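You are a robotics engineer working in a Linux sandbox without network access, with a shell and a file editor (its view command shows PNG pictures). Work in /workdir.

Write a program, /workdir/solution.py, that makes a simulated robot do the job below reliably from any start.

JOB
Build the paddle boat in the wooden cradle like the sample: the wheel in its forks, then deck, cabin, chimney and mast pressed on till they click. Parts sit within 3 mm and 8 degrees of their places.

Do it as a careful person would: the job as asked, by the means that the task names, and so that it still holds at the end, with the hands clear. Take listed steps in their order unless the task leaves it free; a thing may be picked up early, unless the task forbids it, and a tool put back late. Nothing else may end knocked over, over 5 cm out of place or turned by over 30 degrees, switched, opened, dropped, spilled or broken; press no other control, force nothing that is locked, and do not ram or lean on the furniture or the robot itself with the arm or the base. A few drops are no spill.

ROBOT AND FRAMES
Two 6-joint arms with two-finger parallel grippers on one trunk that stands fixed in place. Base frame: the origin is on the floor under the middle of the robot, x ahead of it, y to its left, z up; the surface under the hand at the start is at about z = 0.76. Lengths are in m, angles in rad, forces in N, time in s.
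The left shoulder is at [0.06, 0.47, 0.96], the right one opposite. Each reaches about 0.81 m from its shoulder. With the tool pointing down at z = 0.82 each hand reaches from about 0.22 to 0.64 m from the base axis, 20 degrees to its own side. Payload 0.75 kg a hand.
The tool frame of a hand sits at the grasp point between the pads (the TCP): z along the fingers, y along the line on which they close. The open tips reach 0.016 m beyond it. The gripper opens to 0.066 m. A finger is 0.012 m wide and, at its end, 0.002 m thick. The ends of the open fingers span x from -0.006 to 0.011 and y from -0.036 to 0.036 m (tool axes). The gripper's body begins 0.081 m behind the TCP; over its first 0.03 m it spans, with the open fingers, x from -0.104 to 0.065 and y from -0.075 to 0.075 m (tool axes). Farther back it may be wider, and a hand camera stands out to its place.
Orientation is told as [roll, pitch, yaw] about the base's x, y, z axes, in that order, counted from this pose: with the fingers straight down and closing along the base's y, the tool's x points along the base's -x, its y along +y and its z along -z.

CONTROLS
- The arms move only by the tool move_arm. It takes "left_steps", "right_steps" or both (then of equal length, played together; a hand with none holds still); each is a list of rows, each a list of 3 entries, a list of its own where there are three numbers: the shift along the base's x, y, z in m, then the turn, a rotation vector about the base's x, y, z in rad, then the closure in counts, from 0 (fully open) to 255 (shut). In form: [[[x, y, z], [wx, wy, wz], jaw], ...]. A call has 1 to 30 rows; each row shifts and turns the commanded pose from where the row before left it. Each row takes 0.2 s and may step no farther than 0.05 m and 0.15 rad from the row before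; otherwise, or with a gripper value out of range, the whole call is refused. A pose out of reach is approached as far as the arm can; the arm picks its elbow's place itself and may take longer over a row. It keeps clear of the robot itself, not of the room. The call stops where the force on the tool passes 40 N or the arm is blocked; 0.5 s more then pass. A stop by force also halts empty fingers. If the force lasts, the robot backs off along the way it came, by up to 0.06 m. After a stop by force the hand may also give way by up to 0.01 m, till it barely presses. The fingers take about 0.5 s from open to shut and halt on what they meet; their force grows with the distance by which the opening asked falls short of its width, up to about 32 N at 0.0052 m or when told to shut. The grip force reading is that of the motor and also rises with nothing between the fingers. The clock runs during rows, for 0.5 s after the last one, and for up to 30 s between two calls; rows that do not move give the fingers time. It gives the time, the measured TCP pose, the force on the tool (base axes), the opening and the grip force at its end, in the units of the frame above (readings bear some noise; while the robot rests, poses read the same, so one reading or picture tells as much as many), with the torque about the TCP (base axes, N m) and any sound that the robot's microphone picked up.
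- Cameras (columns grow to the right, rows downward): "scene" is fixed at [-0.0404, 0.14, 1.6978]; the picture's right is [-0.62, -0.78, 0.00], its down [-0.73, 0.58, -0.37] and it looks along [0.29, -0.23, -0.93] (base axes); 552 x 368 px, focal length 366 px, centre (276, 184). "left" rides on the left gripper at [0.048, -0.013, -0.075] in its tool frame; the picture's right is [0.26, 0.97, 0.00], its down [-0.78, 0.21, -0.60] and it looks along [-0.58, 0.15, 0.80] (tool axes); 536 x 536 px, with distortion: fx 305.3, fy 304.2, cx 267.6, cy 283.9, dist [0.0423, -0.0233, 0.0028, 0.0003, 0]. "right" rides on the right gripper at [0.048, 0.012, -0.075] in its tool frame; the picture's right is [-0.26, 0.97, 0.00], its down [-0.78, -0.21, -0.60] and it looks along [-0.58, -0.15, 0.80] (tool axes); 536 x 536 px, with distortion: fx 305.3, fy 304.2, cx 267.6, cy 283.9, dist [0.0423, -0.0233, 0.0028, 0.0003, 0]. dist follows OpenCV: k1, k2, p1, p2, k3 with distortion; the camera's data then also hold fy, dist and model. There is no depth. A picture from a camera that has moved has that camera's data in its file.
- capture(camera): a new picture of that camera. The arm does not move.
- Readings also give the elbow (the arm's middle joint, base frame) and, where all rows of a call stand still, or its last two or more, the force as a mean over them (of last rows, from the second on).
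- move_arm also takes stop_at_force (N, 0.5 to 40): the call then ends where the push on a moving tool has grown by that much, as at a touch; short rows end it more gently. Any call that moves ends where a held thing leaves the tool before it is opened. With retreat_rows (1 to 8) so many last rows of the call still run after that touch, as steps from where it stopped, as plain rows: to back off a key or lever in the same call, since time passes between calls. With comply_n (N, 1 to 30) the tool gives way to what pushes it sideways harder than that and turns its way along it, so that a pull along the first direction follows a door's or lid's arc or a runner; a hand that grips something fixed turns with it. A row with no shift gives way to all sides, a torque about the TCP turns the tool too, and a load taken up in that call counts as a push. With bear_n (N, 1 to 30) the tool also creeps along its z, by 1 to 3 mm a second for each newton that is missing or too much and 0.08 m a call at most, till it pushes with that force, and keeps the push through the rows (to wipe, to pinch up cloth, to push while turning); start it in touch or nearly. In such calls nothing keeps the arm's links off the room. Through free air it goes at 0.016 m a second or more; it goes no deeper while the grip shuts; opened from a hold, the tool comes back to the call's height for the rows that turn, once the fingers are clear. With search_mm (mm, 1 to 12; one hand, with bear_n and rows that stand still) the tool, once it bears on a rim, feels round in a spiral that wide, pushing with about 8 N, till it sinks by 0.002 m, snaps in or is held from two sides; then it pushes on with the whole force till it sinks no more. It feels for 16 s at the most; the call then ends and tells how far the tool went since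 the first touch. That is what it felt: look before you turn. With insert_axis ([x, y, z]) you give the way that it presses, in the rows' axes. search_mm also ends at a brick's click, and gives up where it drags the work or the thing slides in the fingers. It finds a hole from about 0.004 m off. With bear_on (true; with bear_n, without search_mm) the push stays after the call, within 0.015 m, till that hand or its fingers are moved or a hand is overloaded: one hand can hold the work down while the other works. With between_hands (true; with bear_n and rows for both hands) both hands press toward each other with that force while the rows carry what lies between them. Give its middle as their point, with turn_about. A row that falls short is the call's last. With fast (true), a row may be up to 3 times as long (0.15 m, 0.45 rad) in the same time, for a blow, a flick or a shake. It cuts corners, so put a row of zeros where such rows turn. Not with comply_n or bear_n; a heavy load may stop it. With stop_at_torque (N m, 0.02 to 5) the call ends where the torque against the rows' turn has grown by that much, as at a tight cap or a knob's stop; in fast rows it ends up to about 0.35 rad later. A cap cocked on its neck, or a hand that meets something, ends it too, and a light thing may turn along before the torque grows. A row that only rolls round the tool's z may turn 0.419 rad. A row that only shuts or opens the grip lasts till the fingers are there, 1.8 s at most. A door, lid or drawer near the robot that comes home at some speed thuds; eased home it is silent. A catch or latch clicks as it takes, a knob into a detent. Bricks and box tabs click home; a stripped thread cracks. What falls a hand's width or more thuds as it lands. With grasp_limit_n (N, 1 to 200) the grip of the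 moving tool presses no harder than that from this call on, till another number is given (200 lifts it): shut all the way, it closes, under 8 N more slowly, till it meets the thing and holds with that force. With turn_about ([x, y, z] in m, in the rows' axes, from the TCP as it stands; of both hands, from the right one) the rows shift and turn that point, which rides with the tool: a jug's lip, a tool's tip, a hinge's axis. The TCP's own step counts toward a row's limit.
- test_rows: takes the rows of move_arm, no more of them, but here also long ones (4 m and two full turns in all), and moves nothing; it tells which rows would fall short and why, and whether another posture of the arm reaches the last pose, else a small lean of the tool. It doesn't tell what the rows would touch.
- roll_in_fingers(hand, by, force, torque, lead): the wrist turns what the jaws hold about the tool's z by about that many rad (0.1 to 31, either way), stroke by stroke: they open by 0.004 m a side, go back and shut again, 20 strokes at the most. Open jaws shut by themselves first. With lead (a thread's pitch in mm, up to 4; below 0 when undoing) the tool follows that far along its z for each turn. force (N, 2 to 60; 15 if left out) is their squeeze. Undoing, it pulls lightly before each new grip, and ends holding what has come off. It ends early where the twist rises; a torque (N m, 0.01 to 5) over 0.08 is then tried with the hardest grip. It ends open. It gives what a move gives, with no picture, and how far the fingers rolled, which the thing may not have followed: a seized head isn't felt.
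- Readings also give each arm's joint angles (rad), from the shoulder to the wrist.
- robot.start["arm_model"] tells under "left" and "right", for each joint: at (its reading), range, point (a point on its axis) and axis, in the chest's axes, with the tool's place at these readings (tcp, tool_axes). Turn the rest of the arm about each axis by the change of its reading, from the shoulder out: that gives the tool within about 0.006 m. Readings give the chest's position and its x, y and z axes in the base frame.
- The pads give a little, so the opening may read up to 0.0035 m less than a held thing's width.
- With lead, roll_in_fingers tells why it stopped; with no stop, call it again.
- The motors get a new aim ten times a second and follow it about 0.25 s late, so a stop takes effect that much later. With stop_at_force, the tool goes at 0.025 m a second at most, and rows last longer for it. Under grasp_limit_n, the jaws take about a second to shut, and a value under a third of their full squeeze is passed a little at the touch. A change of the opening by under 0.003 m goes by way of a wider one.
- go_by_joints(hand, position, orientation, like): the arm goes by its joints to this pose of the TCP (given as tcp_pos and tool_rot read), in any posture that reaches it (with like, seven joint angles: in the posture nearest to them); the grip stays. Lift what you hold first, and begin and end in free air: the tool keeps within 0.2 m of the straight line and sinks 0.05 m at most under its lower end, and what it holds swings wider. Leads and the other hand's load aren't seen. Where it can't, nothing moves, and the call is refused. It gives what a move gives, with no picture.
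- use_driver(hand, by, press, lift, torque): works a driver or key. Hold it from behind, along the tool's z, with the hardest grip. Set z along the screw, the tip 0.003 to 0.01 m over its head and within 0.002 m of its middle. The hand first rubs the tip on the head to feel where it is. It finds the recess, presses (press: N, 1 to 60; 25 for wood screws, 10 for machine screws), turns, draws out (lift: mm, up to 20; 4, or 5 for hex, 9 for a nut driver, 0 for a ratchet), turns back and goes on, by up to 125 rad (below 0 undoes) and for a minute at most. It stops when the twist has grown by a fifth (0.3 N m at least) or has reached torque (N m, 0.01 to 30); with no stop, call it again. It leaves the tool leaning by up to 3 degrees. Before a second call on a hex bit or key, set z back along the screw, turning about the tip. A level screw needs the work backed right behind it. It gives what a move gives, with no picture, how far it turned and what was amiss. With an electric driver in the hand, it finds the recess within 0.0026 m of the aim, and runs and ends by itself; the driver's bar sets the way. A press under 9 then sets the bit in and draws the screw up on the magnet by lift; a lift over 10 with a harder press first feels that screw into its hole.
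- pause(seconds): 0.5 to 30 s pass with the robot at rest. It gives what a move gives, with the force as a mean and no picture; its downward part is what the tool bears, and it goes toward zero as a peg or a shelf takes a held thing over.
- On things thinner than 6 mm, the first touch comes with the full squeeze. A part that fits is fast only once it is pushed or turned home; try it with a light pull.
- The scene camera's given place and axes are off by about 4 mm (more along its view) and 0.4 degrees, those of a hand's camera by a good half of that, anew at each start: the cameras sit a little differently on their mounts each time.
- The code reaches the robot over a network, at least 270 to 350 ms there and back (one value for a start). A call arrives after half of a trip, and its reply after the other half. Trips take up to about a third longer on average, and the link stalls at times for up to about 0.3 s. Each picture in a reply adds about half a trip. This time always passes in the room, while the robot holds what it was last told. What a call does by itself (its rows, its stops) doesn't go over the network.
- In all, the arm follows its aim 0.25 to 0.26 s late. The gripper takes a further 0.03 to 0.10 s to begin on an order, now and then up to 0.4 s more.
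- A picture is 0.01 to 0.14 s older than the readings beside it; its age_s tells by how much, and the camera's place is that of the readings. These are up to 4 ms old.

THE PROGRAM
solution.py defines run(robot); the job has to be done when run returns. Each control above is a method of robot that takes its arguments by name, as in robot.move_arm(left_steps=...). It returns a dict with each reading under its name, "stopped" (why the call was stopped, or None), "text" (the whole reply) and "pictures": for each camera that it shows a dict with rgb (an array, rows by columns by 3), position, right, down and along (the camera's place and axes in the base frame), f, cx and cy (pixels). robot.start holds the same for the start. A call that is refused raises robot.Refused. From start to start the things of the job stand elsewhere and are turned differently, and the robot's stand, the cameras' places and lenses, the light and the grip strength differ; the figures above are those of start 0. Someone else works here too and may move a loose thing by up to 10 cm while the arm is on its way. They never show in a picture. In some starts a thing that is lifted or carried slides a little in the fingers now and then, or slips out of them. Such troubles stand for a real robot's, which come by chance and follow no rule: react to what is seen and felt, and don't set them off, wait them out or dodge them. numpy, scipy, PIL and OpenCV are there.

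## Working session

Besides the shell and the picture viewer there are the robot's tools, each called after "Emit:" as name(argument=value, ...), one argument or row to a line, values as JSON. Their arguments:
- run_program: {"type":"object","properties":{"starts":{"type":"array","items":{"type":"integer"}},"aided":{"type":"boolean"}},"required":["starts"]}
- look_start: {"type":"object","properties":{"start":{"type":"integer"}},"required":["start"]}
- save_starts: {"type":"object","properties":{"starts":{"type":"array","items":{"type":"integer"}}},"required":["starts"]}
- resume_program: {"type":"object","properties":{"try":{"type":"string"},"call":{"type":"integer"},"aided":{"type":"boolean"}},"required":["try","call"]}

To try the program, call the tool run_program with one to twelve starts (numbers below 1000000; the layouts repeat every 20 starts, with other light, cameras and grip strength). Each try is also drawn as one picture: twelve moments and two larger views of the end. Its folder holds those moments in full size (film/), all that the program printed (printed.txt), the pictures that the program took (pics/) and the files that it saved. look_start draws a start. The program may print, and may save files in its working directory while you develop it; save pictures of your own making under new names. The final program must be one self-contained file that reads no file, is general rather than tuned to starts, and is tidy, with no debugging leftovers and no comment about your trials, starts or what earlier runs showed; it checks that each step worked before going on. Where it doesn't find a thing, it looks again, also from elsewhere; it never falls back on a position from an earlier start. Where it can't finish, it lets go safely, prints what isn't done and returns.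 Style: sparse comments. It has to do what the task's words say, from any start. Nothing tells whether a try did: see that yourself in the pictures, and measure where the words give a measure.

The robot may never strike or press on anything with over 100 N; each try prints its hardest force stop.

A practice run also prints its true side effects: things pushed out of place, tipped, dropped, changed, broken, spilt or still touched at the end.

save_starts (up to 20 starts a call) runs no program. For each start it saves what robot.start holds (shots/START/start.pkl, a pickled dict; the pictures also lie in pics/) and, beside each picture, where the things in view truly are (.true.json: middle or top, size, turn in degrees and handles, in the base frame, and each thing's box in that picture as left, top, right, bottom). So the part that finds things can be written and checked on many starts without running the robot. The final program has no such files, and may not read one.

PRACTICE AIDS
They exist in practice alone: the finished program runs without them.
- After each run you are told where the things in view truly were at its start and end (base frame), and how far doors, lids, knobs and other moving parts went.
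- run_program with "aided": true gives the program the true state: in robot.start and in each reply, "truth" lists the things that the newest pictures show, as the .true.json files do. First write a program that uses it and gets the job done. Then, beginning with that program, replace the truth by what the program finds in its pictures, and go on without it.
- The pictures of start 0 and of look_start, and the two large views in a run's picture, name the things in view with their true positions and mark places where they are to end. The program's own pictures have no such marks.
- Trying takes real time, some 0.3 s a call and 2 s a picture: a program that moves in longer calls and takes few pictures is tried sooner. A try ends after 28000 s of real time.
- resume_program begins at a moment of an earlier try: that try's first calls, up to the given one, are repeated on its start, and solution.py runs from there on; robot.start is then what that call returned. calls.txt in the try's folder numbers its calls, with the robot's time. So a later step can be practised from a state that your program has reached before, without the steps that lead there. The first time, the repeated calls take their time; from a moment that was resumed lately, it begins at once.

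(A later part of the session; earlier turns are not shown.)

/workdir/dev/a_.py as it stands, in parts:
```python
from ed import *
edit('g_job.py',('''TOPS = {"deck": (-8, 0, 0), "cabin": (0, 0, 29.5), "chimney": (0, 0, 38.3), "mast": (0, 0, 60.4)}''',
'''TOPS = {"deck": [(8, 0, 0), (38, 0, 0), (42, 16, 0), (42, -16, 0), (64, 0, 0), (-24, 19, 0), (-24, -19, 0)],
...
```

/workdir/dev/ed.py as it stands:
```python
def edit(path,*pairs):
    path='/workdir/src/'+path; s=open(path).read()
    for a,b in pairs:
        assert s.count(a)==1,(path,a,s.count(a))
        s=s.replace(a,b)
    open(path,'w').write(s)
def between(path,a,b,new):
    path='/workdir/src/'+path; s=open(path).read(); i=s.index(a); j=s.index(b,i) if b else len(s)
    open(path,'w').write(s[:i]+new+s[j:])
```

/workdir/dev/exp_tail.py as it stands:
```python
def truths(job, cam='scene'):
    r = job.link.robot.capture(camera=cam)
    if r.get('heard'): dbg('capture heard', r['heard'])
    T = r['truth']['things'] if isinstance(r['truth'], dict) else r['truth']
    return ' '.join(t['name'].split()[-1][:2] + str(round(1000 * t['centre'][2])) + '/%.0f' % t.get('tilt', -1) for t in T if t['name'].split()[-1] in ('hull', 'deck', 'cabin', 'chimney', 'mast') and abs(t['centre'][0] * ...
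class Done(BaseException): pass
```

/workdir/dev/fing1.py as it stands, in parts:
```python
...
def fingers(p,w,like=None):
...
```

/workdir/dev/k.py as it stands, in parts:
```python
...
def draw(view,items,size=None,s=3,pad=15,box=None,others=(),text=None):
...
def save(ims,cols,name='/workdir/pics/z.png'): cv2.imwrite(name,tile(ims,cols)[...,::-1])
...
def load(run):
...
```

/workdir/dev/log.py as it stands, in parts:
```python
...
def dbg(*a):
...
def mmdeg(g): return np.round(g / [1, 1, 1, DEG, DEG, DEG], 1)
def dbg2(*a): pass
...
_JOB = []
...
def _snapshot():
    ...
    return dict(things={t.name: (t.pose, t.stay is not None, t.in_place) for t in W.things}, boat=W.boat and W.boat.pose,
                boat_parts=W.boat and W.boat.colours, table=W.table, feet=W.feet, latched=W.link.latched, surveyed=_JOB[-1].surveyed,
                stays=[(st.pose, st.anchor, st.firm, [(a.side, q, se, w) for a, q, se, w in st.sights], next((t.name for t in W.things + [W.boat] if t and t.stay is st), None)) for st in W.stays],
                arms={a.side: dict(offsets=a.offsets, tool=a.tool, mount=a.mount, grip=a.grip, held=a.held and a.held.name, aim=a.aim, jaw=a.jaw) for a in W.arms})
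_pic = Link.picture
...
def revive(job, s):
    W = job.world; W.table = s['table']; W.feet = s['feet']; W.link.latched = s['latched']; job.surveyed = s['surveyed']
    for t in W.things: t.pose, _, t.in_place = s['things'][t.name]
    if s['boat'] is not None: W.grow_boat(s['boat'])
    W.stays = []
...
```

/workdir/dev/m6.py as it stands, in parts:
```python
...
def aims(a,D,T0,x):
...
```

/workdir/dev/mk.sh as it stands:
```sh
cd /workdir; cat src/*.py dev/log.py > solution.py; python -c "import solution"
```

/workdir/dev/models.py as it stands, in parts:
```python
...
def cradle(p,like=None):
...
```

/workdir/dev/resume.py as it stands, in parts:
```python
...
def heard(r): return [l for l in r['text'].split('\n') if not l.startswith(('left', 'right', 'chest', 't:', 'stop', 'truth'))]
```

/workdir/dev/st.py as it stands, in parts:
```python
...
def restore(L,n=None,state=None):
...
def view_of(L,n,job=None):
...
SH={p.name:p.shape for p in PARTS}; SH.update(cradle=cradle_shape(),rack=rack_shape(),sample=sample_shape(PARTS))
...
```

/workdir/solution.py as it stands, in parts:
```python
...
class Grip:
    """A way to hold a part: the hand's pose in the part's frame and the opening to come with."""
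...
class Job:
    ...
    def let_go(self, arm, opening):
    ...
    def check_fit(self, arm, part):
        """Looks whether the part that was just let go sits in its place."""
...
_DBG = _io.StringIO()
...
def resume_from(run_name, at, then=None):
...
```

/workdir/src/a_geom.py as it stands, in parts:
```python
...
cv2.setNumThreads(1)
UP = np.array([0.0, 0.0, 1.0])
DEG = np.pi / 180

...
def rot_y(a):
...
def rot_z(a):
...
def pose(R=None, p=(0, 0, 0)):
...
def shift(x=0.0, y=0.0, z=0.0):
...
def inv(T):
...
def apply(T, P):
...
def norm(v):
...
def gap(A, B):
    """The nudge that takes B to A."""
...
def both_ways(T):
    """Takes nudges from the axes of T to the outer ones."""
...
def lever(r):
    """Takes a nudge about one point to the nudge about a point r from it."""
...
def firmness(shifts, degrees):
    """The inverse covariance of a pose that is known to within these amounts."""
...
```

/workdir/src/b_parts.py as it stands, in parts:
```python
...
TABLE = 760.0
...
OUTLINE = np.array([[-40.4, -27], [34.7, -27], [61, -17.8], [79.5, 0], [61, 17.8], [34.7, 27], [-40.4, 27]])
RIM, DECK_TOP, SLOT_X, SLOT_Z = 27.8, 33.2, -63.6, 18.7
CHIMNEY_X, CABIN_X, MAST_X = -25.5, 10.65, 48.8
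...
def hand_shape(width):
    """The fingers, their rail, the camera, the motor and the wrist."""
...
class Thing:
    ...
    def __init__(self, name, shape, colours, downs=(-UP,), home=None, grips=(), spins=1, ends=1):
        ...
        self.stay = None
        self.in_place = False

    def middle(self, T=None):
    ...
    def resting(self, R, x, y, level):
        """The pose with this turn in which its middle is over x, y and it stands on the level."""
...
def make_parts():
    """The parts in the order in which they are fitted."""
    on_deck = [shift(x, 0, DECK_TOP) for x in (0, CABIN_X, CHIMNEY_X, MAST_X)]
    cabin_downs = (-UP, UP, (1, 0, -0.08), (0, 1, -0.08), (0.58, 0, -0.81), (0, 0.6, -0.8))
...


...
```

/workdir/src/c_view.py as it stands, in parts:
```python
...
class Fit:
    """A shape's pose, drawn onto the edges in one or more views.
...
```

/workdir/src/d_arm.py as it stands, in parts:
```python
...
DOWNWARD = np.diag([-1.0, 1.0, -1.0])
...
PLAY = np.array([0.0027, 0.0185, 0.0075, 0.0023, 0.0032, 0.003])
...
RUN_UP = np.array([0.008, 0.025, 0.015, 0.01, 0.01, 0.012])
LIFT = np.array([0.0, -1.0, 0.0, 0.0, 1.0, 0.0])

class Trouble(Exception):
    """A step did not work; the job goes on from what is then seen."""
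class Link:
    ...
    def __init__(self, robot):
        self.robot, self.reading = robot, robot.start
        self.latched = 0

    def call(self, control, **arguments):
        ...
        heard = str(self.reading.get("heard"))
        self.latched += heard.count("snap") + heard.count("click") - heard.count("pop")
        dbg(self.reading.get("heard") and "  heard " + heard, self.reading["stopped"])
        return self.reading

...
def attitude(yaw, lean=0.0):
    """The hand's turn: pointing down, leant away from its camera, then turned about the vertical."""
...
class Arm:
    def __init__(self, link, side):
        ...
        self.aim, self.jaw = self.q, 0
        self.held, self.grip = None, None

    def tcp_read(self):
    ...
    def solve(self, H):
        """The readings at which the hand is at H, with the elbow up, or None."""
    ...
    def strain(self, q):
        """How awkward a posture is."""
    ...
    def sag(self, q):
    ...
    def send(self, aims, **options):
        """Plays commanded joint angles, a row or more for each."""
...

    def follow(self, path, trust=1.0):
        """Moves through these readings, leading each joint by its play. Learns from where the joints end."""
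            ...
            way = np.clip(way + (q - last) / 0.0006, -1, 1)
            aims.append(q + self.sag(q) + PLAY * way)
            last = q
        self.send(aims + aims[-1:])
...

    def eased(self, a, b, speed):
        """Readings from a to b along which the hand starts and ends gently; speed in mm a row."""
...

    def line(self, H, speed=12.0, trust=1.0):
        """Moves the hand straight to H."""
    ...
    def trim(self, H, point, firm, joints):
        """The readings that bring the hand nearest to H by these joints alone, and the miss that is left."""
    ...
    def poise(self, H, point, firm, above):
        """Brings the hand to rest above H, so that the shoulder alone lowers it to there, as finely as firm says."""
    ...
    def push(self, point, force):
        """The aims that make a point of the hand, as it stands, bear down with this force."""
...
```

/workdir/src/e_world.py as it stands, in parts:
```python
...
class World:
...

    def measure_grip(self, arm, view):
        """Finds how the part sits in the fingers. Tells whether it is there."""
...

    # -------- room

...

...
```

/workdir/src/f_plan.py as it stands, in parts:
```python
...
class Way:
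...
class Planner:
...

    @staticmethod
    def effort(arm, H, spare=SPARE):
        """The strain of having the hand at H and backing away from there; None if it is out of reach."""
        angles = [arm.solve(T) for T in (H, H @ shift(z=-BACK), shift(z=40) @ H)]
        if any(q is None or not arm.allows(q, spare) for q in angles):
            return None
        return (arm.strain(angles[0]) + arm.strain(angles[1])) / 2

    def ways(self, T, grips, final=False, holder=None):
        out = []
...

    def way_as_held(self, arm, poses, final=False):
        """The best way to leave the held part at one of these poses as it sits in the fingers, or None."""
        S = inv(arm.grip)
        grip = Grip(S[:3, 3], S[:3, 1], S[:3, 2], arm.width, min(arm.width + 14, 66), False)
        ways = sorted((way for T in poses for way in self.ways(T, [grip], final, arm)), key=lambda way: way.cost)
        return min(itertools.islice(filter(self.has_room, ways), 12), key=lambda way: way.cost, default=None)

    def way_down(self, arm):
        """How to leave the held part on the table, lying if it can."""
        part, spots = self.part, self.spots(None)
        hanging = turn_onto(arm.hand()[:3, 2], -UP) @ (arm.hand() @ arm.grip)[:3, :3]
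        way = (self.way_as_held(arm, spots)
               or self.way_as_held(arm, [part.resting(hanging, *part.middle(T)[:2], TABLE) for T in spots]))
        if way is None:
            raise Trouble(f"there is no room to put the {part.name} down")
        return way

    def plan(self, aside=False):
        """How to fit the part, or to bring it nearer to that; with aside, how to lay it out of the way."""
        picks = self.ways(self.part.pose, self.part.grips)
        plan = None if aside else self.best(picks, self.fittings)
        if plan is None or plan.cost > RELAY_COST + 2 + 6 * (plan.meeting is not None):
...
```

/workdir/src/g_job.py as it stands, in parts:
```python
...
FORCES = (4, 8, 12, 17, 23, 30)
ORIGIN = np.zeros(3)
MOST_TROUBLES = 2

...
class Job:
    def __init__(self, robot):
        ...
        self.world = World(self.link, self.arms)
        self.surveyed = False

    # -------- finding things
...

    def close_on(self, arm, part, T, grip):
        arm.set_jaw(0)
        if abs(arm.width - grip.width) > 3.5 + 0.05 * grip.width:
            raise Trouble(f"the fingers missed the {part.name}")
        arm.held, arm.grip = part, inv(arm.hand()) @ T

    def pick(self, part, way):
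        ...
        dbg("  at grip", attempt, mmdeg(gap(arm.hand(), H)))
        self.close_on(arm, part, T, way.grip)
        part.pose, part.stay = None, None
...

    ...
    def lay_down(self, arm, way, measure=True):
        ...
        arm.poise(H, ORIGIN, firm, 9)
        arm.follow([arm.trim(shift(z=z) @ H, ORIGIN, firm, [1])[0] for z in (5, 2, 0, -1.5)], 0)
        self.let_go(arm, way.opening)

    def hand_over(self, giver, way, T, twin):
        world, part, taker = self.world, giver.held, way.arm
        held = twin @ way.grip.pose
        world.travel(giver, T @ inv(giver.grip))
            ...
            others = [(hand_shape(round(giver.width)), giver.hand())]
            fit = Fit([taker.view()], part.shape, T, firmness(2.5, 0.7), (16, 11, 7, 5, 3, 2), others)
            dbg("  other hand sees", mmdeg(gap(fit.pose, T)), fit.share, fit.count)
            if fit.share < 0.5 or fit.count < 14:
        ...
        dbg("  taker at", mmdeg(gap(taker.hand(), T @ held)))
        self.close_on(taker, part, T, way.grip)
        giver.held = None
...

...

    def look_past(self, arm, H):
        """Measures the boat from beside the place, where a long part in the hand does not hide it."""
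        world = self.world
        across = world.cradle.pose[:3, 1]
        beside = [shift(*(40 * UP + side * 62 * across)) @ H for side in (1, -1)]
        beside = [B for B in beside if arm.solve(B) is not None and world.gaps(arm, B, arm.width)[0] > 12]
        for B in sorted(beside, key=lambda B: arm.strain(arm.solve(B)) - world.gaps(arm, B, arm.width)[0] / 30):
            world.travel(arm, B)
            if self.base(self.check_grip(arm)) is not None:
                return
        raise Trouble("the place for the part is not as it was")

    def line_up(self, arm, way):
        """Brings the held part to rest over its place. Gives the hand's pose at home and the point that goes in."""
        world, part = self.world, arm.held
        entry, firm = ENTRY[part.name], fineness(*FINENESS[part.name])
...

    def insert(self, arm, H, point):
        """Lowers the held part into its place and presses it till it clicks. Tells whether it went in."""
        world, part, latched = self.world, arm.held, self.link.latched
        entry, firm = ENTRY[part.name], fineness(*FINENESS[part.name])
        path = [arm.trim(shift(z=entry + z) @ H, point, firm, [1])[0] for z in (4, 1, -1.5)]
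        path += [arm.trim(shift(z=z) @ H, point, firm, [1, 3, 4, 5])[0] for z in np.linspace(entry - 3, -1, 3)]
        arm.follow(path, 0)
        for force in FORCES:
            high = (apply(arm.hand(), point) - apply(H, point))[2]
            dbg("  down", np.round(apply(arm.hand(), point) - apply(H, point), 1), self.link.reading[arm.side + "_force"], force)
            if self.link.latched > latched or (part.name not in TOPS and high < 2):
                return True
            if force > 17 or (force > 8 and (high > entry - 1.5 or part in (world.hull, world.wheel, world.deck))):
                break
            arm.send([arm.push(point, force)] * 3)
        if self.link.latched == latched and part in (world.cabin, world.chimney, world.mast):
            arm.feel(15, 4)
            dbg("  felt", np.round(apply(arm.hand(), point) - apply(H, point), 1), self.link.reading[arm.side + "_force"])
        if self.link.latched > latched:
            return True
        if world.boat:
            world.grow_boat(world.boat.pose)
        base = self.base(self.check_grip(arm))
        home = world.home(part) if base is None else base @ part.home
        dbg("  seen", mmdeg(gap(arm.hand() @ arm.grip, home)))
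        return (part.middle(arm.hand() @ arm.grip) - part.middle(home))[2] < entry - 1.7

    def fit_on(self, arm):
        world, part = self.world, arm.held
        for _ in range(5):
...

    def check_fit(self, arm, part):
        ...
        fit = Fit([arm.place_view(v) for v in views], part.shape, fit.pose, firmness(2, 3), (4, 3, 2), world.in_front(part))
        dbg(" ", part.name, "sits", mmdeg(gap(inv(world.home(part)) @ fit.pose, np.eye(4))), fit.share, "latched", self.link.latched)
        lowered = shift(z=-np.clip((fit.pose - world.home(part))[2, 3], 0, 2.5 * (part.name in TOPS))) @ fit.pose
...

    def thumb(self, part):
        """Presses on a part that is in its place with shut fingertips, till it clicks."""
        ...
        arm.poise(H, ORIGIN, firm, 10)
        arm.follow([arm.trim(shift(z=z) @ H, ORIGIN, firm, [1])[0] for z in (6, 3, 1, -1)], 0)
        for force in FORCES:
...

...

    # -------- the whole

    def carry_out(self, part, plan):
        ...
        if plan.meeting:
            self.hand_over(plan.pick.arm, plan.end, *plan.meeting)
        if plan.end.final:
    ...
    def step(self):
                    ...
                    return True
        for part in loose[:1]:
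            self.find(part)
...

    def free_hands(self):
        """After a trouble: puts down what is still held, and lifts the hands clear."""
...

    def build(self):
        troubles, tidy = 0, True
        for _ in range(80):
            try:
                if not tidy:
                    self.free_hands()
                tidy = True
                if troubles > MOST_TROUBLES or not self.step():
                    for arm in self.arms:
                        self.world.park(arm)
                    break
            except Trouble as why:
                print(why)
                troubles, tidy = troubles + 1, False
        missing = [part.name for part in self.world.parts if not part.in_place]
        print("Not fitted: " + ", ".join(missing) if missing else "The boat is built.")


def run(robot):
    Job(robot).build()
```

View /workdir/pics/z.png

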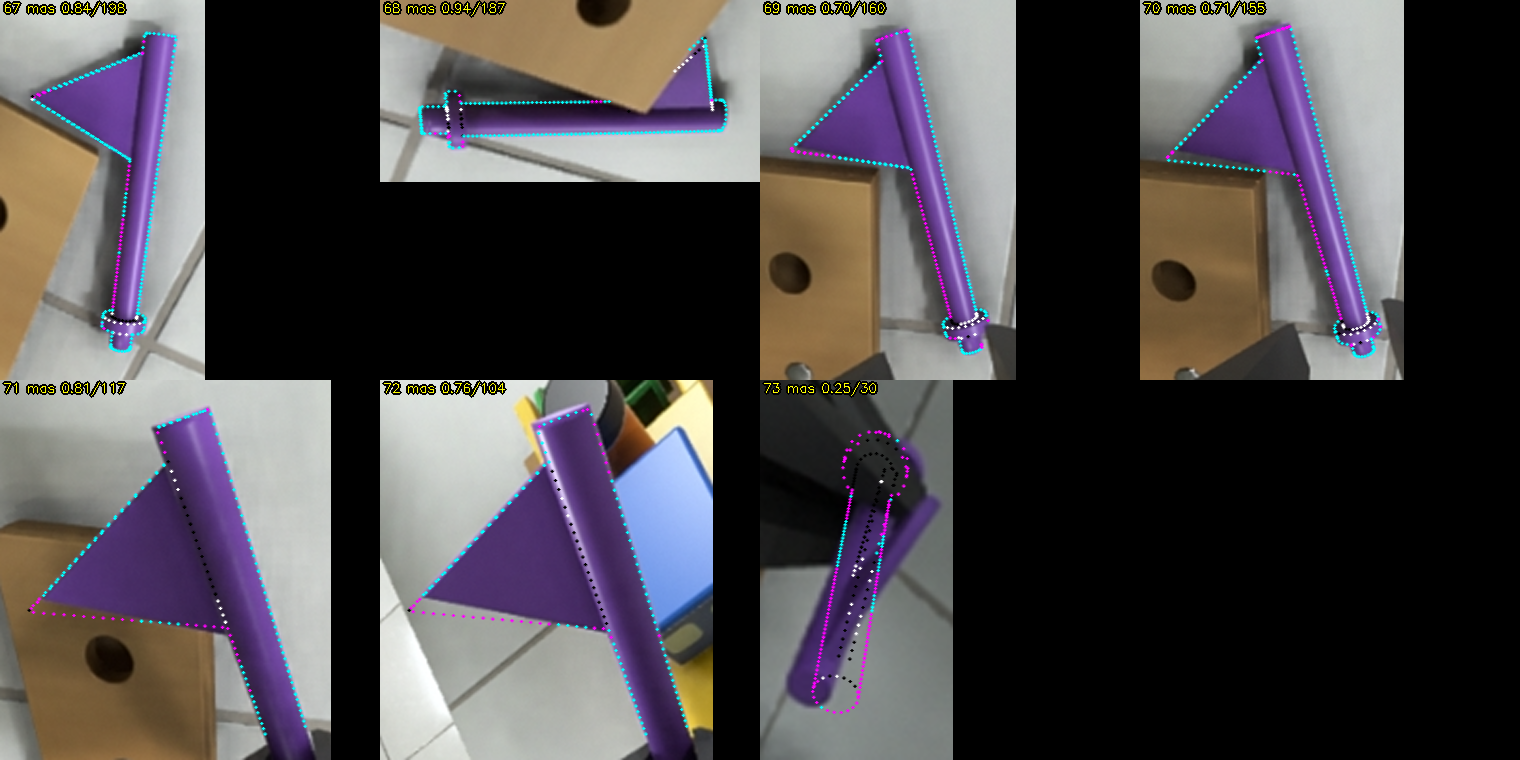

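```bash
cd /workdir/dev; cat > e1.py <<'E'
from ed import *
edit('b_parts.py',("RIM, DECK_TOP, SLOT_X, SLOT_Z = 27.8, 33.2,","RIM, DECK_TOP, SLOT_X, SLOT_Z = 27.8, 33.7,"),
 ("on_deck = [shift(x, 0, DECK_TOP) for x in (0, CABIN_X, CHIMNEY_X, MAST_X)]",
  "on_deck = [shift(x, 0, DECK_TOP + z) for x, z in ((0, 0), (CABIN_X, 0.4), (CHIMNEY_X, 0), (MAST_X, 0))]"),
 ("        self.in_place = False\n","        self.in_place = self.clicked = False\n"))
edit('d_arm.py',
 ("        self.latched = 0\n","        self.snaps = self.pops = 0\n"),
 ("""        self.latched += heard.count("snap") + heard.count("click") - heard.count("pop")
""","""        self.snaps += heard.count("snap") + heard.count("click")
        self.pops += heard.count("pop")
"""),
 ("        self.held, self.grip = None, None\n","        self.held = self.grip = self.taken = None\n"),
 ("LIFT = np","DRIFT = np.array([0.0, 0.0, 0.0, 0.0, -0.0027, 0.0])\nLIFT = np"),
 ("    def follow(self, path, trust=1.0):","    def follow(self, path, trust=1.0, drift=0.0):"),
 ("            aims.append(q + self.sag(q) + PLAY * way)\n","            aims.append(q + self.sag(q) + PLAY * way - drift)\n"),
 ("    def eased(self","""    def lower(self, path):
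        \"\"\"Goes down through these readings, to end in touch.\"\"\"
        self.follow(path, 0, DRIFT)

    def eased(self"""))
between('e_world.py',"    def measure_grip(","    # -------- room",'''    def fit_held(self, view, part, hand, T, firm, others):
        """Fits a part that is at about T; firm holds about the fingertips of the hand, and a mast is free to spin."""
        to_part = lever(T[:3, 3] - hand[:3, 3]) @ both_ways(hand)
        spread = to_part @ np.linalg.inv(firm) @ to_part.T
        spread[3:, 3:] += (part is self.mast) * (12 * DEG) ** 2 * np.outer(T[:3, 2], T[:3, 2])
        return Fit([view], part.shape, T, np.linalg.inv(spread), (16, 11, 7, 5, 3, 2), others)

    def seek_held(self, view, part, hand, T, firm, others):
        """The best fit of a part that may have slid or turned in the hand."""
        starts = [hand @ shift(x, 0, z) @ pose(rot_y(degrees * DEG)) @ inv(hand) @ T for x, z, degrees in SLIPS]
        if part is self.mast:
            starts[1:1] = [T @ pose(rot_z(degrees * DEG)) for degrees in (18, -18, 40, -40)]
        fits = []
        for S in starts:
            fits.append(self.fit_held(view, part, hand, S, firm, others))
            if fits[-1].share > 0.86:
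                break
        return max(fits, key=lambda f: f.share)

    def measure_grip(self, arm, view):
        """Finds how the part sits in the fingers. Tells whether it is there."""
        part, hand, others = arm.held, arm.hand(view.q), self.in_front(arm.held)
        fit = self.fit_held(view, part, hand, hand @ arm.taken, firmness((0.7, 0.6, 0.45), (2, 3, 2)), others)
        tips = apply(inv(arm.taken), ORIGIN)
        slid = norm(apply(inv(hand) @ fit.pose, tips)) > 2.2
        if slid or fit.share < 0.8:
            loose = self.seek_held(view, part, hand, hand @ arm.grip, firmness((3, 1, 3), (2.5, 5, 2.5)), others)
            slid = loose.share > fit.share + (-0.05 if slid else 0.07)
            fit = loose if slid else fit
        dbg2("    grip", fit.share, fit.count, slid)
        if fit.share < 0.55 or fit.count < 14:
            return False
        arm.grip = inv(hand) @ fit.pose
        if slid:
            dbg("  slid", mmdeg(gap(arm.grip, arm.taken)), fit.share)
            arm.taken = arm.grip
        return True

''')
edit('a_geom.py',("UP = np.array([0.0, 0.0, 1.0])\n","ORIGIN, UP = np.zeros(3), np.array([0.0, 0.0, 1.0])\n"))
between('f_plan.py',"    def way_down(","    def plan(",'''    def way_down(self, arm):
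        """How to leave the held part on the table: as it lies best, or else as it hangs."""
        world, part = self.world, self.part
        way = self.way_as_held(arm, self.spots(None))
        hanging = DOWNWARD @ arm.grip[:3, :3]
        level = TABLE + max(2.5 - apply(arm.grip, part.shape.corners)[:, 2].max(), 0)
        for x, y, _ in sorted(world.bare_spots(part), key=lambda s: norm(s[:2] - arm.hand()[:2, 3]) - 4 * min(s[2], 40)):
            poses = [part.resting(rot_z(a * DEG) @ hanging, x, y, level) for a in range(0, 360, 30)]
            way = way or self.way_as_held(arm, [T for T in poses if world.is_bare(part, T)])
            if way:
                return way
        raise Trouble(f"there is no room to put the {part.name} down")

''')
edit('g_job.py',("ORIGIN = np.zeros(3)\n",""),
 ("        self.surveyed = False\n","        self.surveyed, self.unheard = False, 0\n"),
 ('''    def close_on(self, arm, part, T, grip):
        arm.set_jaw(0)
        if abs(arm.width - grip.width) > 3.5 + 0.05 * grip.width:
            raise Trouble(f"the fingers missed the {part.name}")
        arm.held, arm.grip = part, inv(arm.hand()) @ T
''','''    def close_on(self, arm, part, T, held, width):
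        """Grips a part that is at T; held is the hand's planned pose in the part's frame."""
        arm.set_jaw(0)
        if abs(arm.width - width) > 3.5 + 0.05 * width:
            raise Trouble(f"the fingers missed the {part.name}")
        grip = inv(arm.hand()) @ T
        arm.held = part
        arm.grip = arm.taken = shift(y=-(grip @ held)[1, 3]) @ grip
'''),
 ("self.close_on(arm, part, T, way.grip)","self.close_on(arm, part, T, held, way.grip.width)"),
 ("self.close_on(taker, part, T, way.grip)","self.close_on(taker, part, T, held, way.grip.width)"),
 ("""            fit = Fit([taker.view()], part.shape, T, firmness(2.5, 0.7), (16, 11, 7, 5, 3, 2), others)
""","""            tips = T @ inv(giver.grip)
            fit = world.seek_held(taker.view(), part, tips, T, firmness(2.5, (1.5, 4, 1.5)), others)
"""),
 ("        arm.follow([arm.trim(shift(z=z) @ H, ORIGIN, firm, [1])[0] for z in (5, 2, 0, -1.5)], 0)","        arm.lower([arm.trim(shift(z=z) @ H, ORIGIN, firm, [1])[0] for z in (5, 2, 0, -1.5)])"),
 ("        arm.follow([arm.trim(shift(z=z) @ H, ORIGIN, firm, [1])[0] for z in (6, 3, 1, -1)], 0)","        arm.lower([arm.trim(shift(z=z) @ H, ORIGIN, firm, [1])[0] for z in (6, 3, 1, -1)])"),
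 (', "latched", self.link.latched)',', "snaps", self.link.snaps, "pops", self.link.pops)'))
between('g_job.py',"    def look_past(","    def line_up(",'''    def look_past(self, arm, H):
        """Measures the boat from beside the place, where a long part in the hand does not hide it."""
        world, sides = self.world, []
        for side in (62, -62):
            poses = (shift(*(z * UP + side * world.cradle.pose[:3, 1])) @ H for z in (40, 55, 70, 90))
            sides += itertools.islice((B for B in poses if arm.solve(B) is not None
                                       and world.gaps(arm, B, arm.width)[0] > 13), 1)
        for B in sorted(sides, key=lambda B: arm.strain(arm.solve(B)) + B[2, 3] / 30):
            world.travel(arm, B)
            if self.base(self.check_grip(arm)) is not None:
                return
        if sides:
            raise Trouble("the place for the part is not as it was")

''')
between('g_job.py',"    def insert(","    def fit_on(",'''    def insert(self, arm, H, point):
        """Lowers the held part into its place and presses it till it clicks. Tells whether it went in."""
        world, part, link = self.world, arm.held, self.link
        entry, firm = ENTRY[part.name], fineness(*FINENESS[part.name])
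        pegged = part in (world.cabin, world.chimney, world.mast)
        snaps, felt = link.snaps, False
        path = [arm.trim(shift(z=entry + z) @ H, point, firm, [1])[0] for z in (4, 1, -1.5)]
        arm.lower(path + [arm.trim(shift(z=z) @ H, point, firm, [1, 3, 4, 5])[0] for z in np.linspace(entry - 3, -1, 3)])
        for force in FORCES:
            high = (apply(arm.hand(), point) - apply(H, point))[2]
            dbg("  down", np.round(apply(arm.hand(), point) - apply(H, point), 1), link.reading[arm.side + "_force"], force)
            part.clicked = link.snaps > snaps and high < 2.5
            if part.clicked or (part.name not in TOPS and high < 2):
                return True
            if pegged and force > 4 and high > entry - 2.5 and not felt:
                arm.feel(8, 3)
                felt = True
            elif force > 17 or (force > 8 and (high > entry - 2 or not pegged)):
                break
            else:
                arm.send([arm.push(point, force)] * 3)
        if world.boat:
            world.grow_boat(world.boat.pose)
        base = self.base(self.check_grip(arm))
        home = world.home(part) if base is None else base @ part.home
        dbg("  seen", mmdeg(gap(arm.hand() @ arm.grip, home)))
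        return world.alike(part, arm.hand() @ arm.grip, home, entry - 1.5, 8)

''')
between('g_job.py',"    def thumb(","    # -------- the whole",'''    def thumb(self, part, most=30):
        """Presses on a part that is in its place with shut fingertips, till it clicks."""
        world = self.world
        firm = fineness(0.6 if part is world.mast else 1.2, 2.5, 5)
        ways = []
        for top, turn, lean in itertools.product(TOPS[part.name], range(0, 360, 30), (0, 12, -12, 25, -25)):
            S = pose(attitude(turn * DEG, lean * DEG), top)
            room = min(world.room(hand_shape(0), shift(z=z) @ part.pose @ S, [part, world.hull]) for z in (0, 20))
            for arm in self.arms if room > 3 else ():
                effort = Planner.effort(arm, part.pose @ S)
                if effort is not None:
                    ways.append((effort + (lean / 15) ** 2 + 9 * max(0, 1 - room / 8) + abs(top[0] - 8) / 20, arm, S))
        if not ways:
            return print(f"neither hand can press on the {part.name}")
        _, arm, S = min(ways, key=lambda way: way[0])
        world.park(world.other(arm))
        world.travel(arm, shift(z=30) @ part.pose @ S, 0)
        self.base(arm.view())
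        H, snaps = part.pose @ S, self.link.snaps
        arm.poise(H, ORIGIN, firm, 10)
        arm.lower([arm.trim(shift(z=z) @ H, ORIGIN, firm, [1])[0] for z in (6, 3, 1, -1)])
        for force in FORCES:
            dbg("  thumb", part.name, np.round(gap(arm.hand(), H)[:3], 1), self.link.reading[arm.side + "_force"], force)
            if self.link.snaps == snaps and force <= most:
                arm.send([arm.push(ORIGIN, force)] * 3)
        part.clicked |= self.link.snaps > snaps
        arm.line(shift(z=35) @ arm.hand(), 8)
        world.grow_boat(world.boat.pose)

    def latch(self):
        """Presses on the fitted parts till as many clicks hold as there are parts that click."""
        world, link = self.world, self.link
        parts = [p for p in world.parts if p.in_place and p.name in TOPS]
        for _ in range(3):
            pops = link.pops
            for part in sorted(parts, key=lambda p: p.clicked):
                if link.snaps + self.unheard - link.pops < len(parts):
                    self.thumb(part)
            if link.pops == pops:
                break
        self.unheard = len(parts) - link.snaps + link.pops

''')
between('g_job.py',"        for part in loose[:1]:","    def free_hands(",'''        if loose:
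            self.find(loose[0])
            self.carry_out(loose[0], Planner(world, loose[0]).plan())
        else:
            self.thumb(world.deck, 17)
            self.latch()
        return bool(loose)

''')
between('g_job.py',"    def build(","def run(",'''    def build(self):
        troubles, tidy = 0, True
        for _ in range(80):
            try:
                if not tidy:
                    self.free_hands()
                tidy = True
                if troubles > MOST_TROUBLES or not self.step():
                    for arm in self.arms:
                        self.world.park(arm)
                    break
            except Trouble as why:
                print(why)
                troubles, tidy = troubles + 1, False
                if troubles > MOST_TROUBLES + 3:
                    break
        missing = [part.name for part in self.world.parts if not part.in_place]
        print("Not fitted: " + ", ".join(missing) if missing else "The boat is built.")


''')
s=open('log.py').read()
s=s.replace("latched=W.link.latched,","snaps=W.link.snaps, pops=W.link.pops, unheard=_JOB[-1].unheard, clicked={t.name: t.clicked for t in W.things},")
s=s.replace("W.link.latched = s['latched'];","W.link.snaps = s.get('snaps', s.get('latched')); W.link.pops = s.get('pops', 0); job.unheard = s.get('unheard', 0);")
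s=s.replace("    for t in W.things: t.pose, _, t.in_place = s['things'][t.name]\n","    for t in W.things: t.pose, _, t.in_place = s['things'][t.name]; t.clicked = s.get('clicked', {}).get(t.name, t.in_place)\n")
s=s.replace("grip=a.grip, held","grip=a.grip, taken=a.taken, held")
open('log.py','w').write(s)
E
python e1.py; sed -i 's/^MOST_TROUBLES = 2/MOST_TROUBLES = 4/' ../src/g_job.py; cat > t8.py <<'E'
from st import *
import k
L=load('020_start2')
ims=[]
for n in (71,72):
    job=restore(L,n); v=view_of(L,n,job); a=v.arm; 
    if n==71: a.taken=a.grip
    else: a.taken,a.grip=tk,gr
    g=a.grip; print(job.world.measure_grip(a,v), mmdeg(gap(a.grip,g))); tk,gr=a.taken,a.grip
    ims.append(draw(v,[(SH['mast'],a.hand(v.q)@a.grip)],400))
job=restore(L,73); v=view_of(L,73,job); giver=job.world.other(v.arm)
for g in (giver.grip,gr):
  T=giver.hand()@g
  f=job.world.seek_held(v,job.world.mast,giver.hand(),T,firmness(2.5,(1.5,4,1.5)),[(hand_shape(round(giver.width)),giver.hand())]); print(f.share,f.count,mmdeg(gap(f.pose,T)))
  ims.append(draw(v,[(SH['mast'],f.pose)],400,others=[(hand_shape(round(giver.width)),giver.hand())]))
save(ims,4)
s=next(x for x in L['notes'] if x['kind']=='trouble'); job=restore(L,state=s); a=next(a for a in job.arms if a.held)
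t=time.time(); w=Planner(job.world,a.held).way_down(a); print(w.pose,w.cost,time.time()-t)
E
DBG=2 python t8.py
```

```text
    grip 1.0 142 True
  slid [ -1.6   1.5  -3.  -19.6   5.2   0.6] 1.0
True [ -1.6   1.5  -3.  -19.6   5.2   0.6]
    grip 0.97 117 False
True [-0.2  0.1 -0.2 -1.6 -0.6 -0.1]
0.9508196721311475 116 [  2.    0.4  -0.4  -0.6 -15.7 -14.4]
0.9354838709677419 116 [ 0.7  0.9 -0.5  2.3  0.2 -0.8]Traceback (most recent call last):
  File "/workdir/dev/t8.py", line 17, in <module>
    s=next(x for x in L['notes'] if x['kind']=='trouble'); job=restore(L,state=s); a=next(a for a in job.arms if a.held)
                                                                                     ~~~~^^^^^^^^^^^^^^^^^^^^^^^^^^^^^^^
StopIteration
```

View /workdir/pics/z.png

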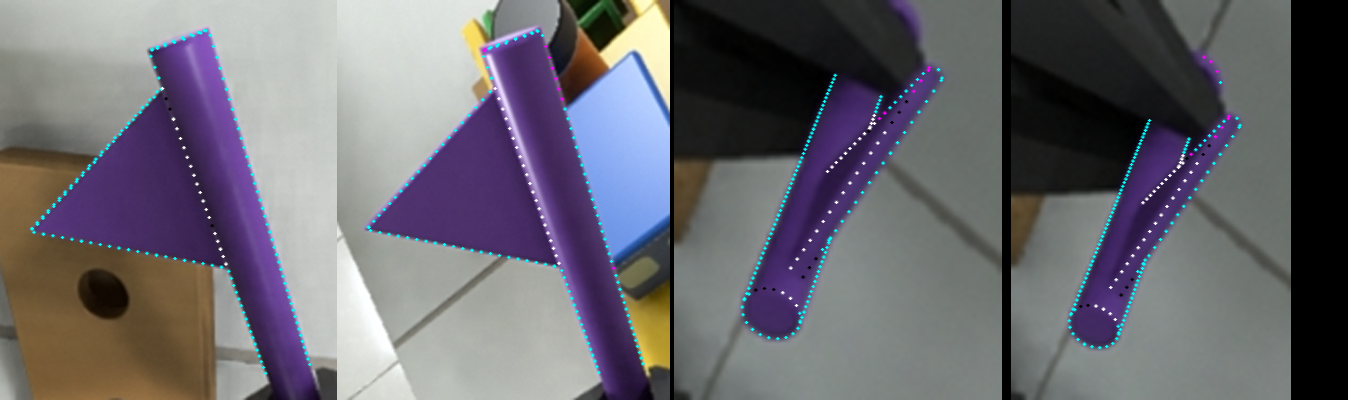

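```bash
cd /workdir/dev; cat > e1.py <<'E'
from ed import *
edit('f_plan.py',('''    def way_as_held(self, arm, poses, final=False):
        """The best way to leave the held part at one of these poses as it sits in the fingers, or None."""
        S = inv(arm.grip)
        grip = Grip(S[:3, 3], S[:3, 1], S[:3, 2], arm.width, min(arm.width + 14, 66), False)
''','''    @staticmethod
    def grip_as_held(arm):
        S = inv(arm.grip)
        return Grip(S[:3, 3], S[:3, 1], S[:3, 2], arm.width, min(arm.width + 14, 66), False)

    def way_as_held(self, arm, poses, final=False):
        """The best way to leave the held part at one of these poses as it sits in the fingers, or None."""
        grip = self.grip_as_held(arm)
'''))
edit('g_job.py',('''    def hand_over(self, giver, way, T, twin):
        world, part, taker = self.world, giver.held, way.arm
''','''    def hand_over(self, giver, way, planned):
        world, part, taker = self.world, giver.held, way.arm
        planner = Planner(world, part)
        meeting = planner.meeting(Way(giver, planner.grip_as_held(giver), np.eye(4), np.eye(4), 0), way)
        T, twin = meeting[1:] if meeting else planned
'''),("self.hand_over(plan.pick.arm, plan.end, *plan.meeting)","self.hand_over(plan.pick.arm, plan.end, plan.meeting)"))
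E
python e1.py; cat > t8.py <<'E'
from st import *
L=load('020_start2')
s=[x for x in L['notes'] if x['kind']=='trouble'][2]; job=restore(L,state=s); a=next(a for a in job.arms if a.held)
t=time.time(); w=Planner(job.world,a.held).way_down(a); print(w.pose,w.cost,time.time()-t)
E
python t8.py; sh mk.sh; cat exp_tail.py >> ../solution.py; cat >> ../solution.py <<'E'
def then(job):
    W=job.world; part=W.mast
    def fit_on(arm):
        for k,(dx,dy) in enumerate([(1.8,0),(0,1.8),(-1.8,0),(0,-1.8),(2.5,1),(0,0)]):
            way = Planner(W, part).way_as_held(arm, [W.home(part)], True)
            H,point=job.line_up(arm,way)
            dbg('TRY',dx,dy)
            ok=job.insert(arm,shift(dx,dy,0)@H,point)
            dbg('RESULT',ok,part.clicked,truths(job))
            job.check_grip(arm)
            arm.line(shift(z=20) @ arm.hand(), 4)
            dbg('lifted',truths(job),job.link.snaps,job.link.pops, arm.width)
        raise Done()
    job.fit_on=fit_on
    job.step()
resume_from('020_start12',299,then)
E
```

```text
[[ -0.84   0.17   0.51 397.25]
 [ -0.5    0.09  -0.86 -76.62]
 [ -0.2   -0.98   0.01 768.3 ]
 [  0.     0.     0.     1.  ]] 0.04850829676578471 0.6115233898162842
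```

Emit:
resume_program(
  try="020_start12",
  call=299,
  aided=true,
)

```text
start 12: the program ran to its end; ended at 627 s after 12 calls; force stops 0; side effects: none; picture: runs/025_start12/film.png
truly, at the start (base frame, m): red hull middle [0.366, 0.369, 0.774], turned 59.0 degrees; green paddle wheel middle [0.418, 0.155, 0.779], turned -100.0 degrees; yellow deck middle [0.323, -0.216, 0.766], turned -95.0 degrees; blue cabin middle [0.419, -0.281, 0.778], turned -9.0 degrees; orange chimney middle [0.401, -0.119, 0.782], turned 38.0 degrees; purple mast middle [0.283, -0.044, 0.764], turned -166.0 degrees; glued sample boat middle [0.502, 0.076, 0.817], turned -90.0 degrees; kitchen scale tare button middle [0.519, -0.255, 0.779], slid to -0.0 (shut 0.0, open 0.002); marker pen middle [0.555, 0.1, 0.769], turned -78.0 degrees; kitchen scale middle [0.605, -0.2, 0.769], turned -90.0 degrees; olive towel middle [0.695, 0.199, 0.781]
truly, at the end (base frame, m): red hull middle [0.375, 0.014, 0.784], turned -90.0 degrees; green paddle wheel middle [0.374, 0.077, 0.791], turned -90.0 degrees; yellow deck middle [0.375, 0.014, 0.798], turned -90.0 degrees; blue cabin middle [0.375, 0.003, 0.816], turned 89.0 degrees; orange chimney middle [0.375, 0.039, 0.82], turned 37.0 degrees; purple mast middle [0.298, -0.163, 0.764], turned -155.0 degrees; glued sample boat middle [0.502, 0.076, 0.817], turned -90.0 degrees; marker pen middle [0.555, 0.1, 0.769], turned -78.0 degrees; kitchen scale tare button middle [0.519, -0.255, 0.779], slid to -0.0 (shut 0.0, open 0.002); kitchen scale middle [0.605, -0.2, 0.769], turned -90.0 degrees; sealer timer middle [0.727, -0.117, 0.79], turned to -51.4 degrees (shut -120.0, open 120.0); olive towel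 middle [0.695, 0.199, 0.781]
truly, parts that move: kitchen scale tare button slides from 0 (shut) to 2 (open) mm: -0 at the start, -0 to -0 on the way, -0 at the end; sealer timer turns from -120 (shut) to 120 (open) degrees: -51.4 at the start, -51.4 to -51.4 on the way, -51.4 at the end; sealer arm turns from -20 (shut) to 0 (open) degrees: -20 at the start, -20 to -20 on the way, -20 at the end
calls 12 pictures 1 real 17 cpu 2
```

```bash
cd /workdir; sed -i "s/resume_from('020_start12',299,then)/resume_from('020_start12',246,then)/" solution.py
```

```text
(no output)
```

Emit:
resume_program(
  try="020_start12",
  call=246,
  aided=true,
)

```text
start 12: the program ran to its end; ended at 590 s after 45 calls; force stops 0; side effects: boat mast is still touched; picture: runs/026_start12/film.png
truly, at the start (base frame, m): red hull middle [0.366, 0.369, 0.774], turned 59.0 degrees; green paddle wheel middle [0.418, 0.155, 0.779], turned -100.0 degrees; yellow deck middle [0.323, -0.216, 0.766], turned -95.0 degrees; blue cabin middle [0.419, -0.281, 0.778], turned -9.0 degrees; orange chimney middle [0.401, -0.119, 0.782], turned 38.0 degrees; purple mast middle [0.283, -0.044, 0.764], turned -166.0 degrees; glued sample boat middle [0.502, 0.076, 0.817], turned -90.0 degrees; kitchen scale tare button middle [0.519, -0.255, 0.779], slid to -0.0 (shut 0.0, open 0.002); marker pen middle [0.555, 0.1, 0.769], turned -78.0 degrees; kitchen scale middle [0.605, -0.2, 0.769], turned -90.0 degrees; olive towel middle [0.695, 0.199, 0.781]
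truly, at the end (base frame, m): red hull middle [0.375, 0.013, 0.784], turned -90.0 degrees; green paddle wheel middle [0.373, 0.076, 0.791], turned -89.0 degrees; yellow deck middle [0.375, 0.013, 0.816], turned -90.0 degrees; blue cabin middle [0.375, 0.004, 0.836], turned 89.0 degrees; orange chimney middle [0.375, 0.04, 0.838], turned 37.0 degrees; purple mast middle [0.375, -0.024, 0.852], turned 91.0 degrees; glued sample boat middle [0.502, 0.076, 0.817], turned -90.0 degrees; marker pen middle [0.555, 0.1, 0.769], turned -78.0 degrees; kitchen scale tare button middle [0.519, -0.255, 0.779], slid to -0.0 (shut 0.0, open 0.002); kitchen scale middle [0.605, -0.2, 0.769], turned -90.0 degrees; sealer timer middle [0.727, -0.117, 0.79], turned to -51.4 degrees (shut -120.0, open 120.0); olive towel middle [0.695, 0.199, 0.781]
truly, parts that move: kitchen scale tare button slides from 0 (shut) to 2 (open) mm: -0 at the start, -0 to -0 on the way, -0 at the end; sealer timer turns from -120 (shut) to 120 (open) degrees: -51.4 at the start, -51.4 to -51.4 on the way, -51.4 at the end
Traceback (most recent call last):
  File "solution.py", line 2257, in run
    rec = Recorder(robot); _run(rec)
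                           ~~~~^^^^^
  File "solution.py", line 2326, in _run2
    (then or Job.build)(job)
    ~~~~~~~~~~~~~~~~~~~^^^^^
  File "solution.py", line 2348, in then
    job.step()
    ~~~~~~~~^^
  File "solution.py", line 2306, in _logged_step
    return _step(self)
  File "solution.py", line 2174, in step
    self.carry_out(loose[0], Planner(world, loose[0]).plan())
    ~~~~~~~~~~~~~~^^^^^^^^^^^^^^^^^^^^^^^^^^^^^^^^^^^^^^^^^^^
  File "solution.py", line 2154, in carry_out
    self.fit_on(plan.end.arm)
    ~~~~~~~~~~~^^^^^^^^^^^^^^
  File "solution.py", line 2339, in fit_on
    H,point=job.line_up(arm,way)
            ~~~~~~~~~~~^^^^^^^^^
  File "solution.py", line 2032, in line_up
    raise Trouble("the boat is not where it was")
<run_path>.Trouble: the boat is not where it was
calls 45 pictures 15 real 76 cpu 8
```

```bash
cd /workdir; cut -c1-260 runs/026_start12/dbg.txt
```

```text
[4/2] mast left right True 6.9
[13/4]   at grip 1 [ 0.7 -0.2  0.2 -0.3  0.1  0.4]
[16/5]   slid [ 0.5  0.  -3.9 44.  -0.8  0.1] 0.96
[16/5]   grip changed [ 0.5  0.  -3.9 44.  -0.8  0.1]
[21/7]   other hand sees [-0.  -0.7  1.1 -0.6  0.4 -0.5] 0.85 155
[23/8]   other hand sees [ 0.6 -0.7  1.2  0.5 -0.7 -1. ] 0.94 155
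[24/8]   taker at [ 0.7 -0.7 -0.8 -0.3 -0.1 -0. ]
[31/10]   look 8.5
[38/11]   look 1.27
[38/11] TRY 1.8 0
[39/11]   heard snap
[39/11]   down [-0.8 -0.5  2.5] [-4.6, -5.3, 3.5] 4
[40/12] RESULT True True hu784/0 de798/0 ca817/0 ch821/0 ma832/2
[43/14] lifted hu784/0 de813/2 ca832/2 ch835/2 ma848/2 4 0 5.5
[45/15] !! the boat is not where it was
```

```bash
cd /workdir; tail -16 runs/026_start12/calls.txt | cut -c1-150; python - <<'E'
import pickle
L=pickle.load(open('/workdir/runs/026_start12/log.pkl','rb'))
print([(x['kind'],x['at']) for x in L['notes'] if x['kind'] in('state','step')])
E
```

```text
276 567.8 s move_arm
277 568.1 s capture
278 570.7 s move_arm
279 572.7 s move_arm
280 574.7 s move_arm
281 576.8 s move_arm
282 578.8 s move_arm
283 580.8 s move_arm
284 581.1 s capture
285 584.0 s move_arm
286 584.3 s capture
287 584.8 s capture
288 587.2 s move_arm
289 587.5 s capture
290 588.9 s move_arm
291 589.2 s capture
[('step', 0), ('state', 1), ('state', 3), ('state', 6), ('state', 8), ('state', 15), ('state', 18), ('state', 20), ('state', 22), ('state', 28), ('state', 30), ('state', 37), ('state', 40), ('state', 44)]
```

```bash
cd /workdir/dev; cat > xm.sh <<'X'
cd /workdir/dev; sh mk.sh; cat exp_tail.py >> ../solution.py; cat >> ../solution.py <<E
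def then(job):
    W=job.world; part=W.mast; arm=next(a for a in job.arms if a.held)
    for k,(dx,dy) in enumerate($1):
        way = Planner(W, part).way_as_held(arm, [W.home(part)], True)
        H,point=job.line_up(arm,way)
        dbg('TRY',dx,dy)
        ok=job.insert(arm,shift(dx,dy,0)@H,point)
        dbg('RESULT',ok,part.clicked,truths(job))
        if ok: break
        arm.line(shift(z=20) @ arm.hand(), 4)
    job.let_go(arm, way.opening); job.check_fit(arm, part); dbg(truths(job))
    print(_DBG.getvalue())
resume_from('026_start12',37,then)
E
X
sh xm.sh "[(-2.5,0),(0,2.5),(0,0)]"
```

```text
(no output)
```

Emit:
resume_program(
  try="026_start12",
  call=283,
  aided=true,
)

```text
start 12: the program ran to its end; ended at 651 s after 37 calls; force stops 0; side effects: boat mast is still touched; picture: runs/027_start12/film.png
truly, at the start (base frame, m): red hull middle [0.366, 0.369, 0.774], turned 59.0 degrees; green paddle wheel middle [0.418, 0.155, 0.779], turned -100.0 degrees; yellow deck middle [0.323, -0.216, 0.766], turned -95.0 degrees; blue cabin middle [0.419, -0.281, 0.778], turned -9.0 degrees; orange chimney middle [0.401, -0.119, 0.782], turned 38.0 degrees; purple mast middle [0.283, -0.044, 0.764], turned -166.0 degrees; glued sample boat middle [0.502, 0.076, 0.817], turned -90.0 degrees; kitchen scale tare button middle [0.519, -0.255, 0.779], slid to -0.0 (shut 0.0, open 0.002); marker pen middle [0.555, 0.1, 0.769], turned -78.0 degrees; kitchen scale middle [0.605, -0.2, 0.769], turned -90.0 degrees; olive towel middle [0.695, 0.199, 0.781]
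truly, at the end (base frame, m): red hull middle [0.375, 0.015, 0.784], turned -90.0 degrees; green paddle wheel middle [0.375, 0.079, 0.791], turned -89.0 degrees; yellow deck middle [0.39, 0.024, 0.804], turned -76.0 degrees; blue cabin middle [0.393, 0.014, 0.823], turned 104.0 degrees; orange chimney middle [0.384, 0.049, 0.827], turned 51.0 degrees; purple mast middle [0.375, -0.018, 0.837], turned 86.0 degrees; glued sample boat middle [0.502, 0.076, 0.817], turned -90.0 degrees; marker pen middle [0.555, 0.1, 0.769], turned -78.0 degrees; kitchen scale tare button middle [0.519, -0.255, 0.779], slid to -0.0 (shut 0.0, open 0.002); kitchen scale middle [0.605, -0.2, 0.769], turned -90.0 degrees; sealer timer middle [0.727, -0.117, 0.79], turned to -51.4 degrees (shut -120.0, open 120.0); olive towel middle [0.695, 0.199, 0.781]
truly, parts that move: kitchen scale tare button slides from 0 (shut) to 2 (open) mm: -0 at the start, -0 to -0 on the way, -0 at the end; sealer timer turns from -120 (shut) to 120 (open) degrees: -51.4 at the start, -51.4 to -51.4 on the way, -51.4 at the end; sealer arm turns from -20 (shut) to 0 (open) degrees: -20 at the start, -20 to -20 on the way, -20 at the end
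Traceback (most recent call last):
  File "solution.py", line 2257, in run
    rec = Recorder(robot); _run(rec)
                           ~~~~^^^^^
  File "solution.py", line 2326, in _run2
    (then or Job.build)(job)
    ~~~~~~~~~~~~~~~~~~~^^^^^
  File "solution.py", line 2338, in then
    H,point=job.line_up(arm,way)
            ~~~~~~~~~~~^^^^^^^^^
  File "solution.py", line 2032, in line_up
    raise Trouble("the boat is not where it was")
<run_path>.Trouble: the boat is not where it was
calls 37 pictures 5 real 70 cpu 4
```

```bash
cd /workdir; cut -c1-420 runs/027_start12/dbg.txt; cd dev; python st.py 027_start12 "range(0,5)" 400 3 full
```

```text
[2/1]   grip changed [-2.  -0.   0.4  1.1 -2.1  6.2]
[2/1]   look 12.12
[11/2]   slid [-3.  -0.1  0.1  0.  -6.1 -9.5] 0.89
[11/2]   grip changed [ -0.   -0.   -0.5  -0.9  -2.4 -16.1]
[11/2]   look 6.84
[21/3]   slid [-12.4   0.9  -1.2  -0.2 -10.9   2.6] 0.7
[21/3]   grip changed [-12.4   0.9  -1.2  -0.2 -10.9   2.6]
[21/3]   look 31.36
[27/4]   slid [ 7.1 -0.9 -0.9  0.4  4.8  2.7] 0.89
[27/4]   grip changed [ 7.1 -0.9 -0.9  0.4  4.8  2.7]
[27/4]   look 23.62
[37/5] !! the boat is not where it was
```

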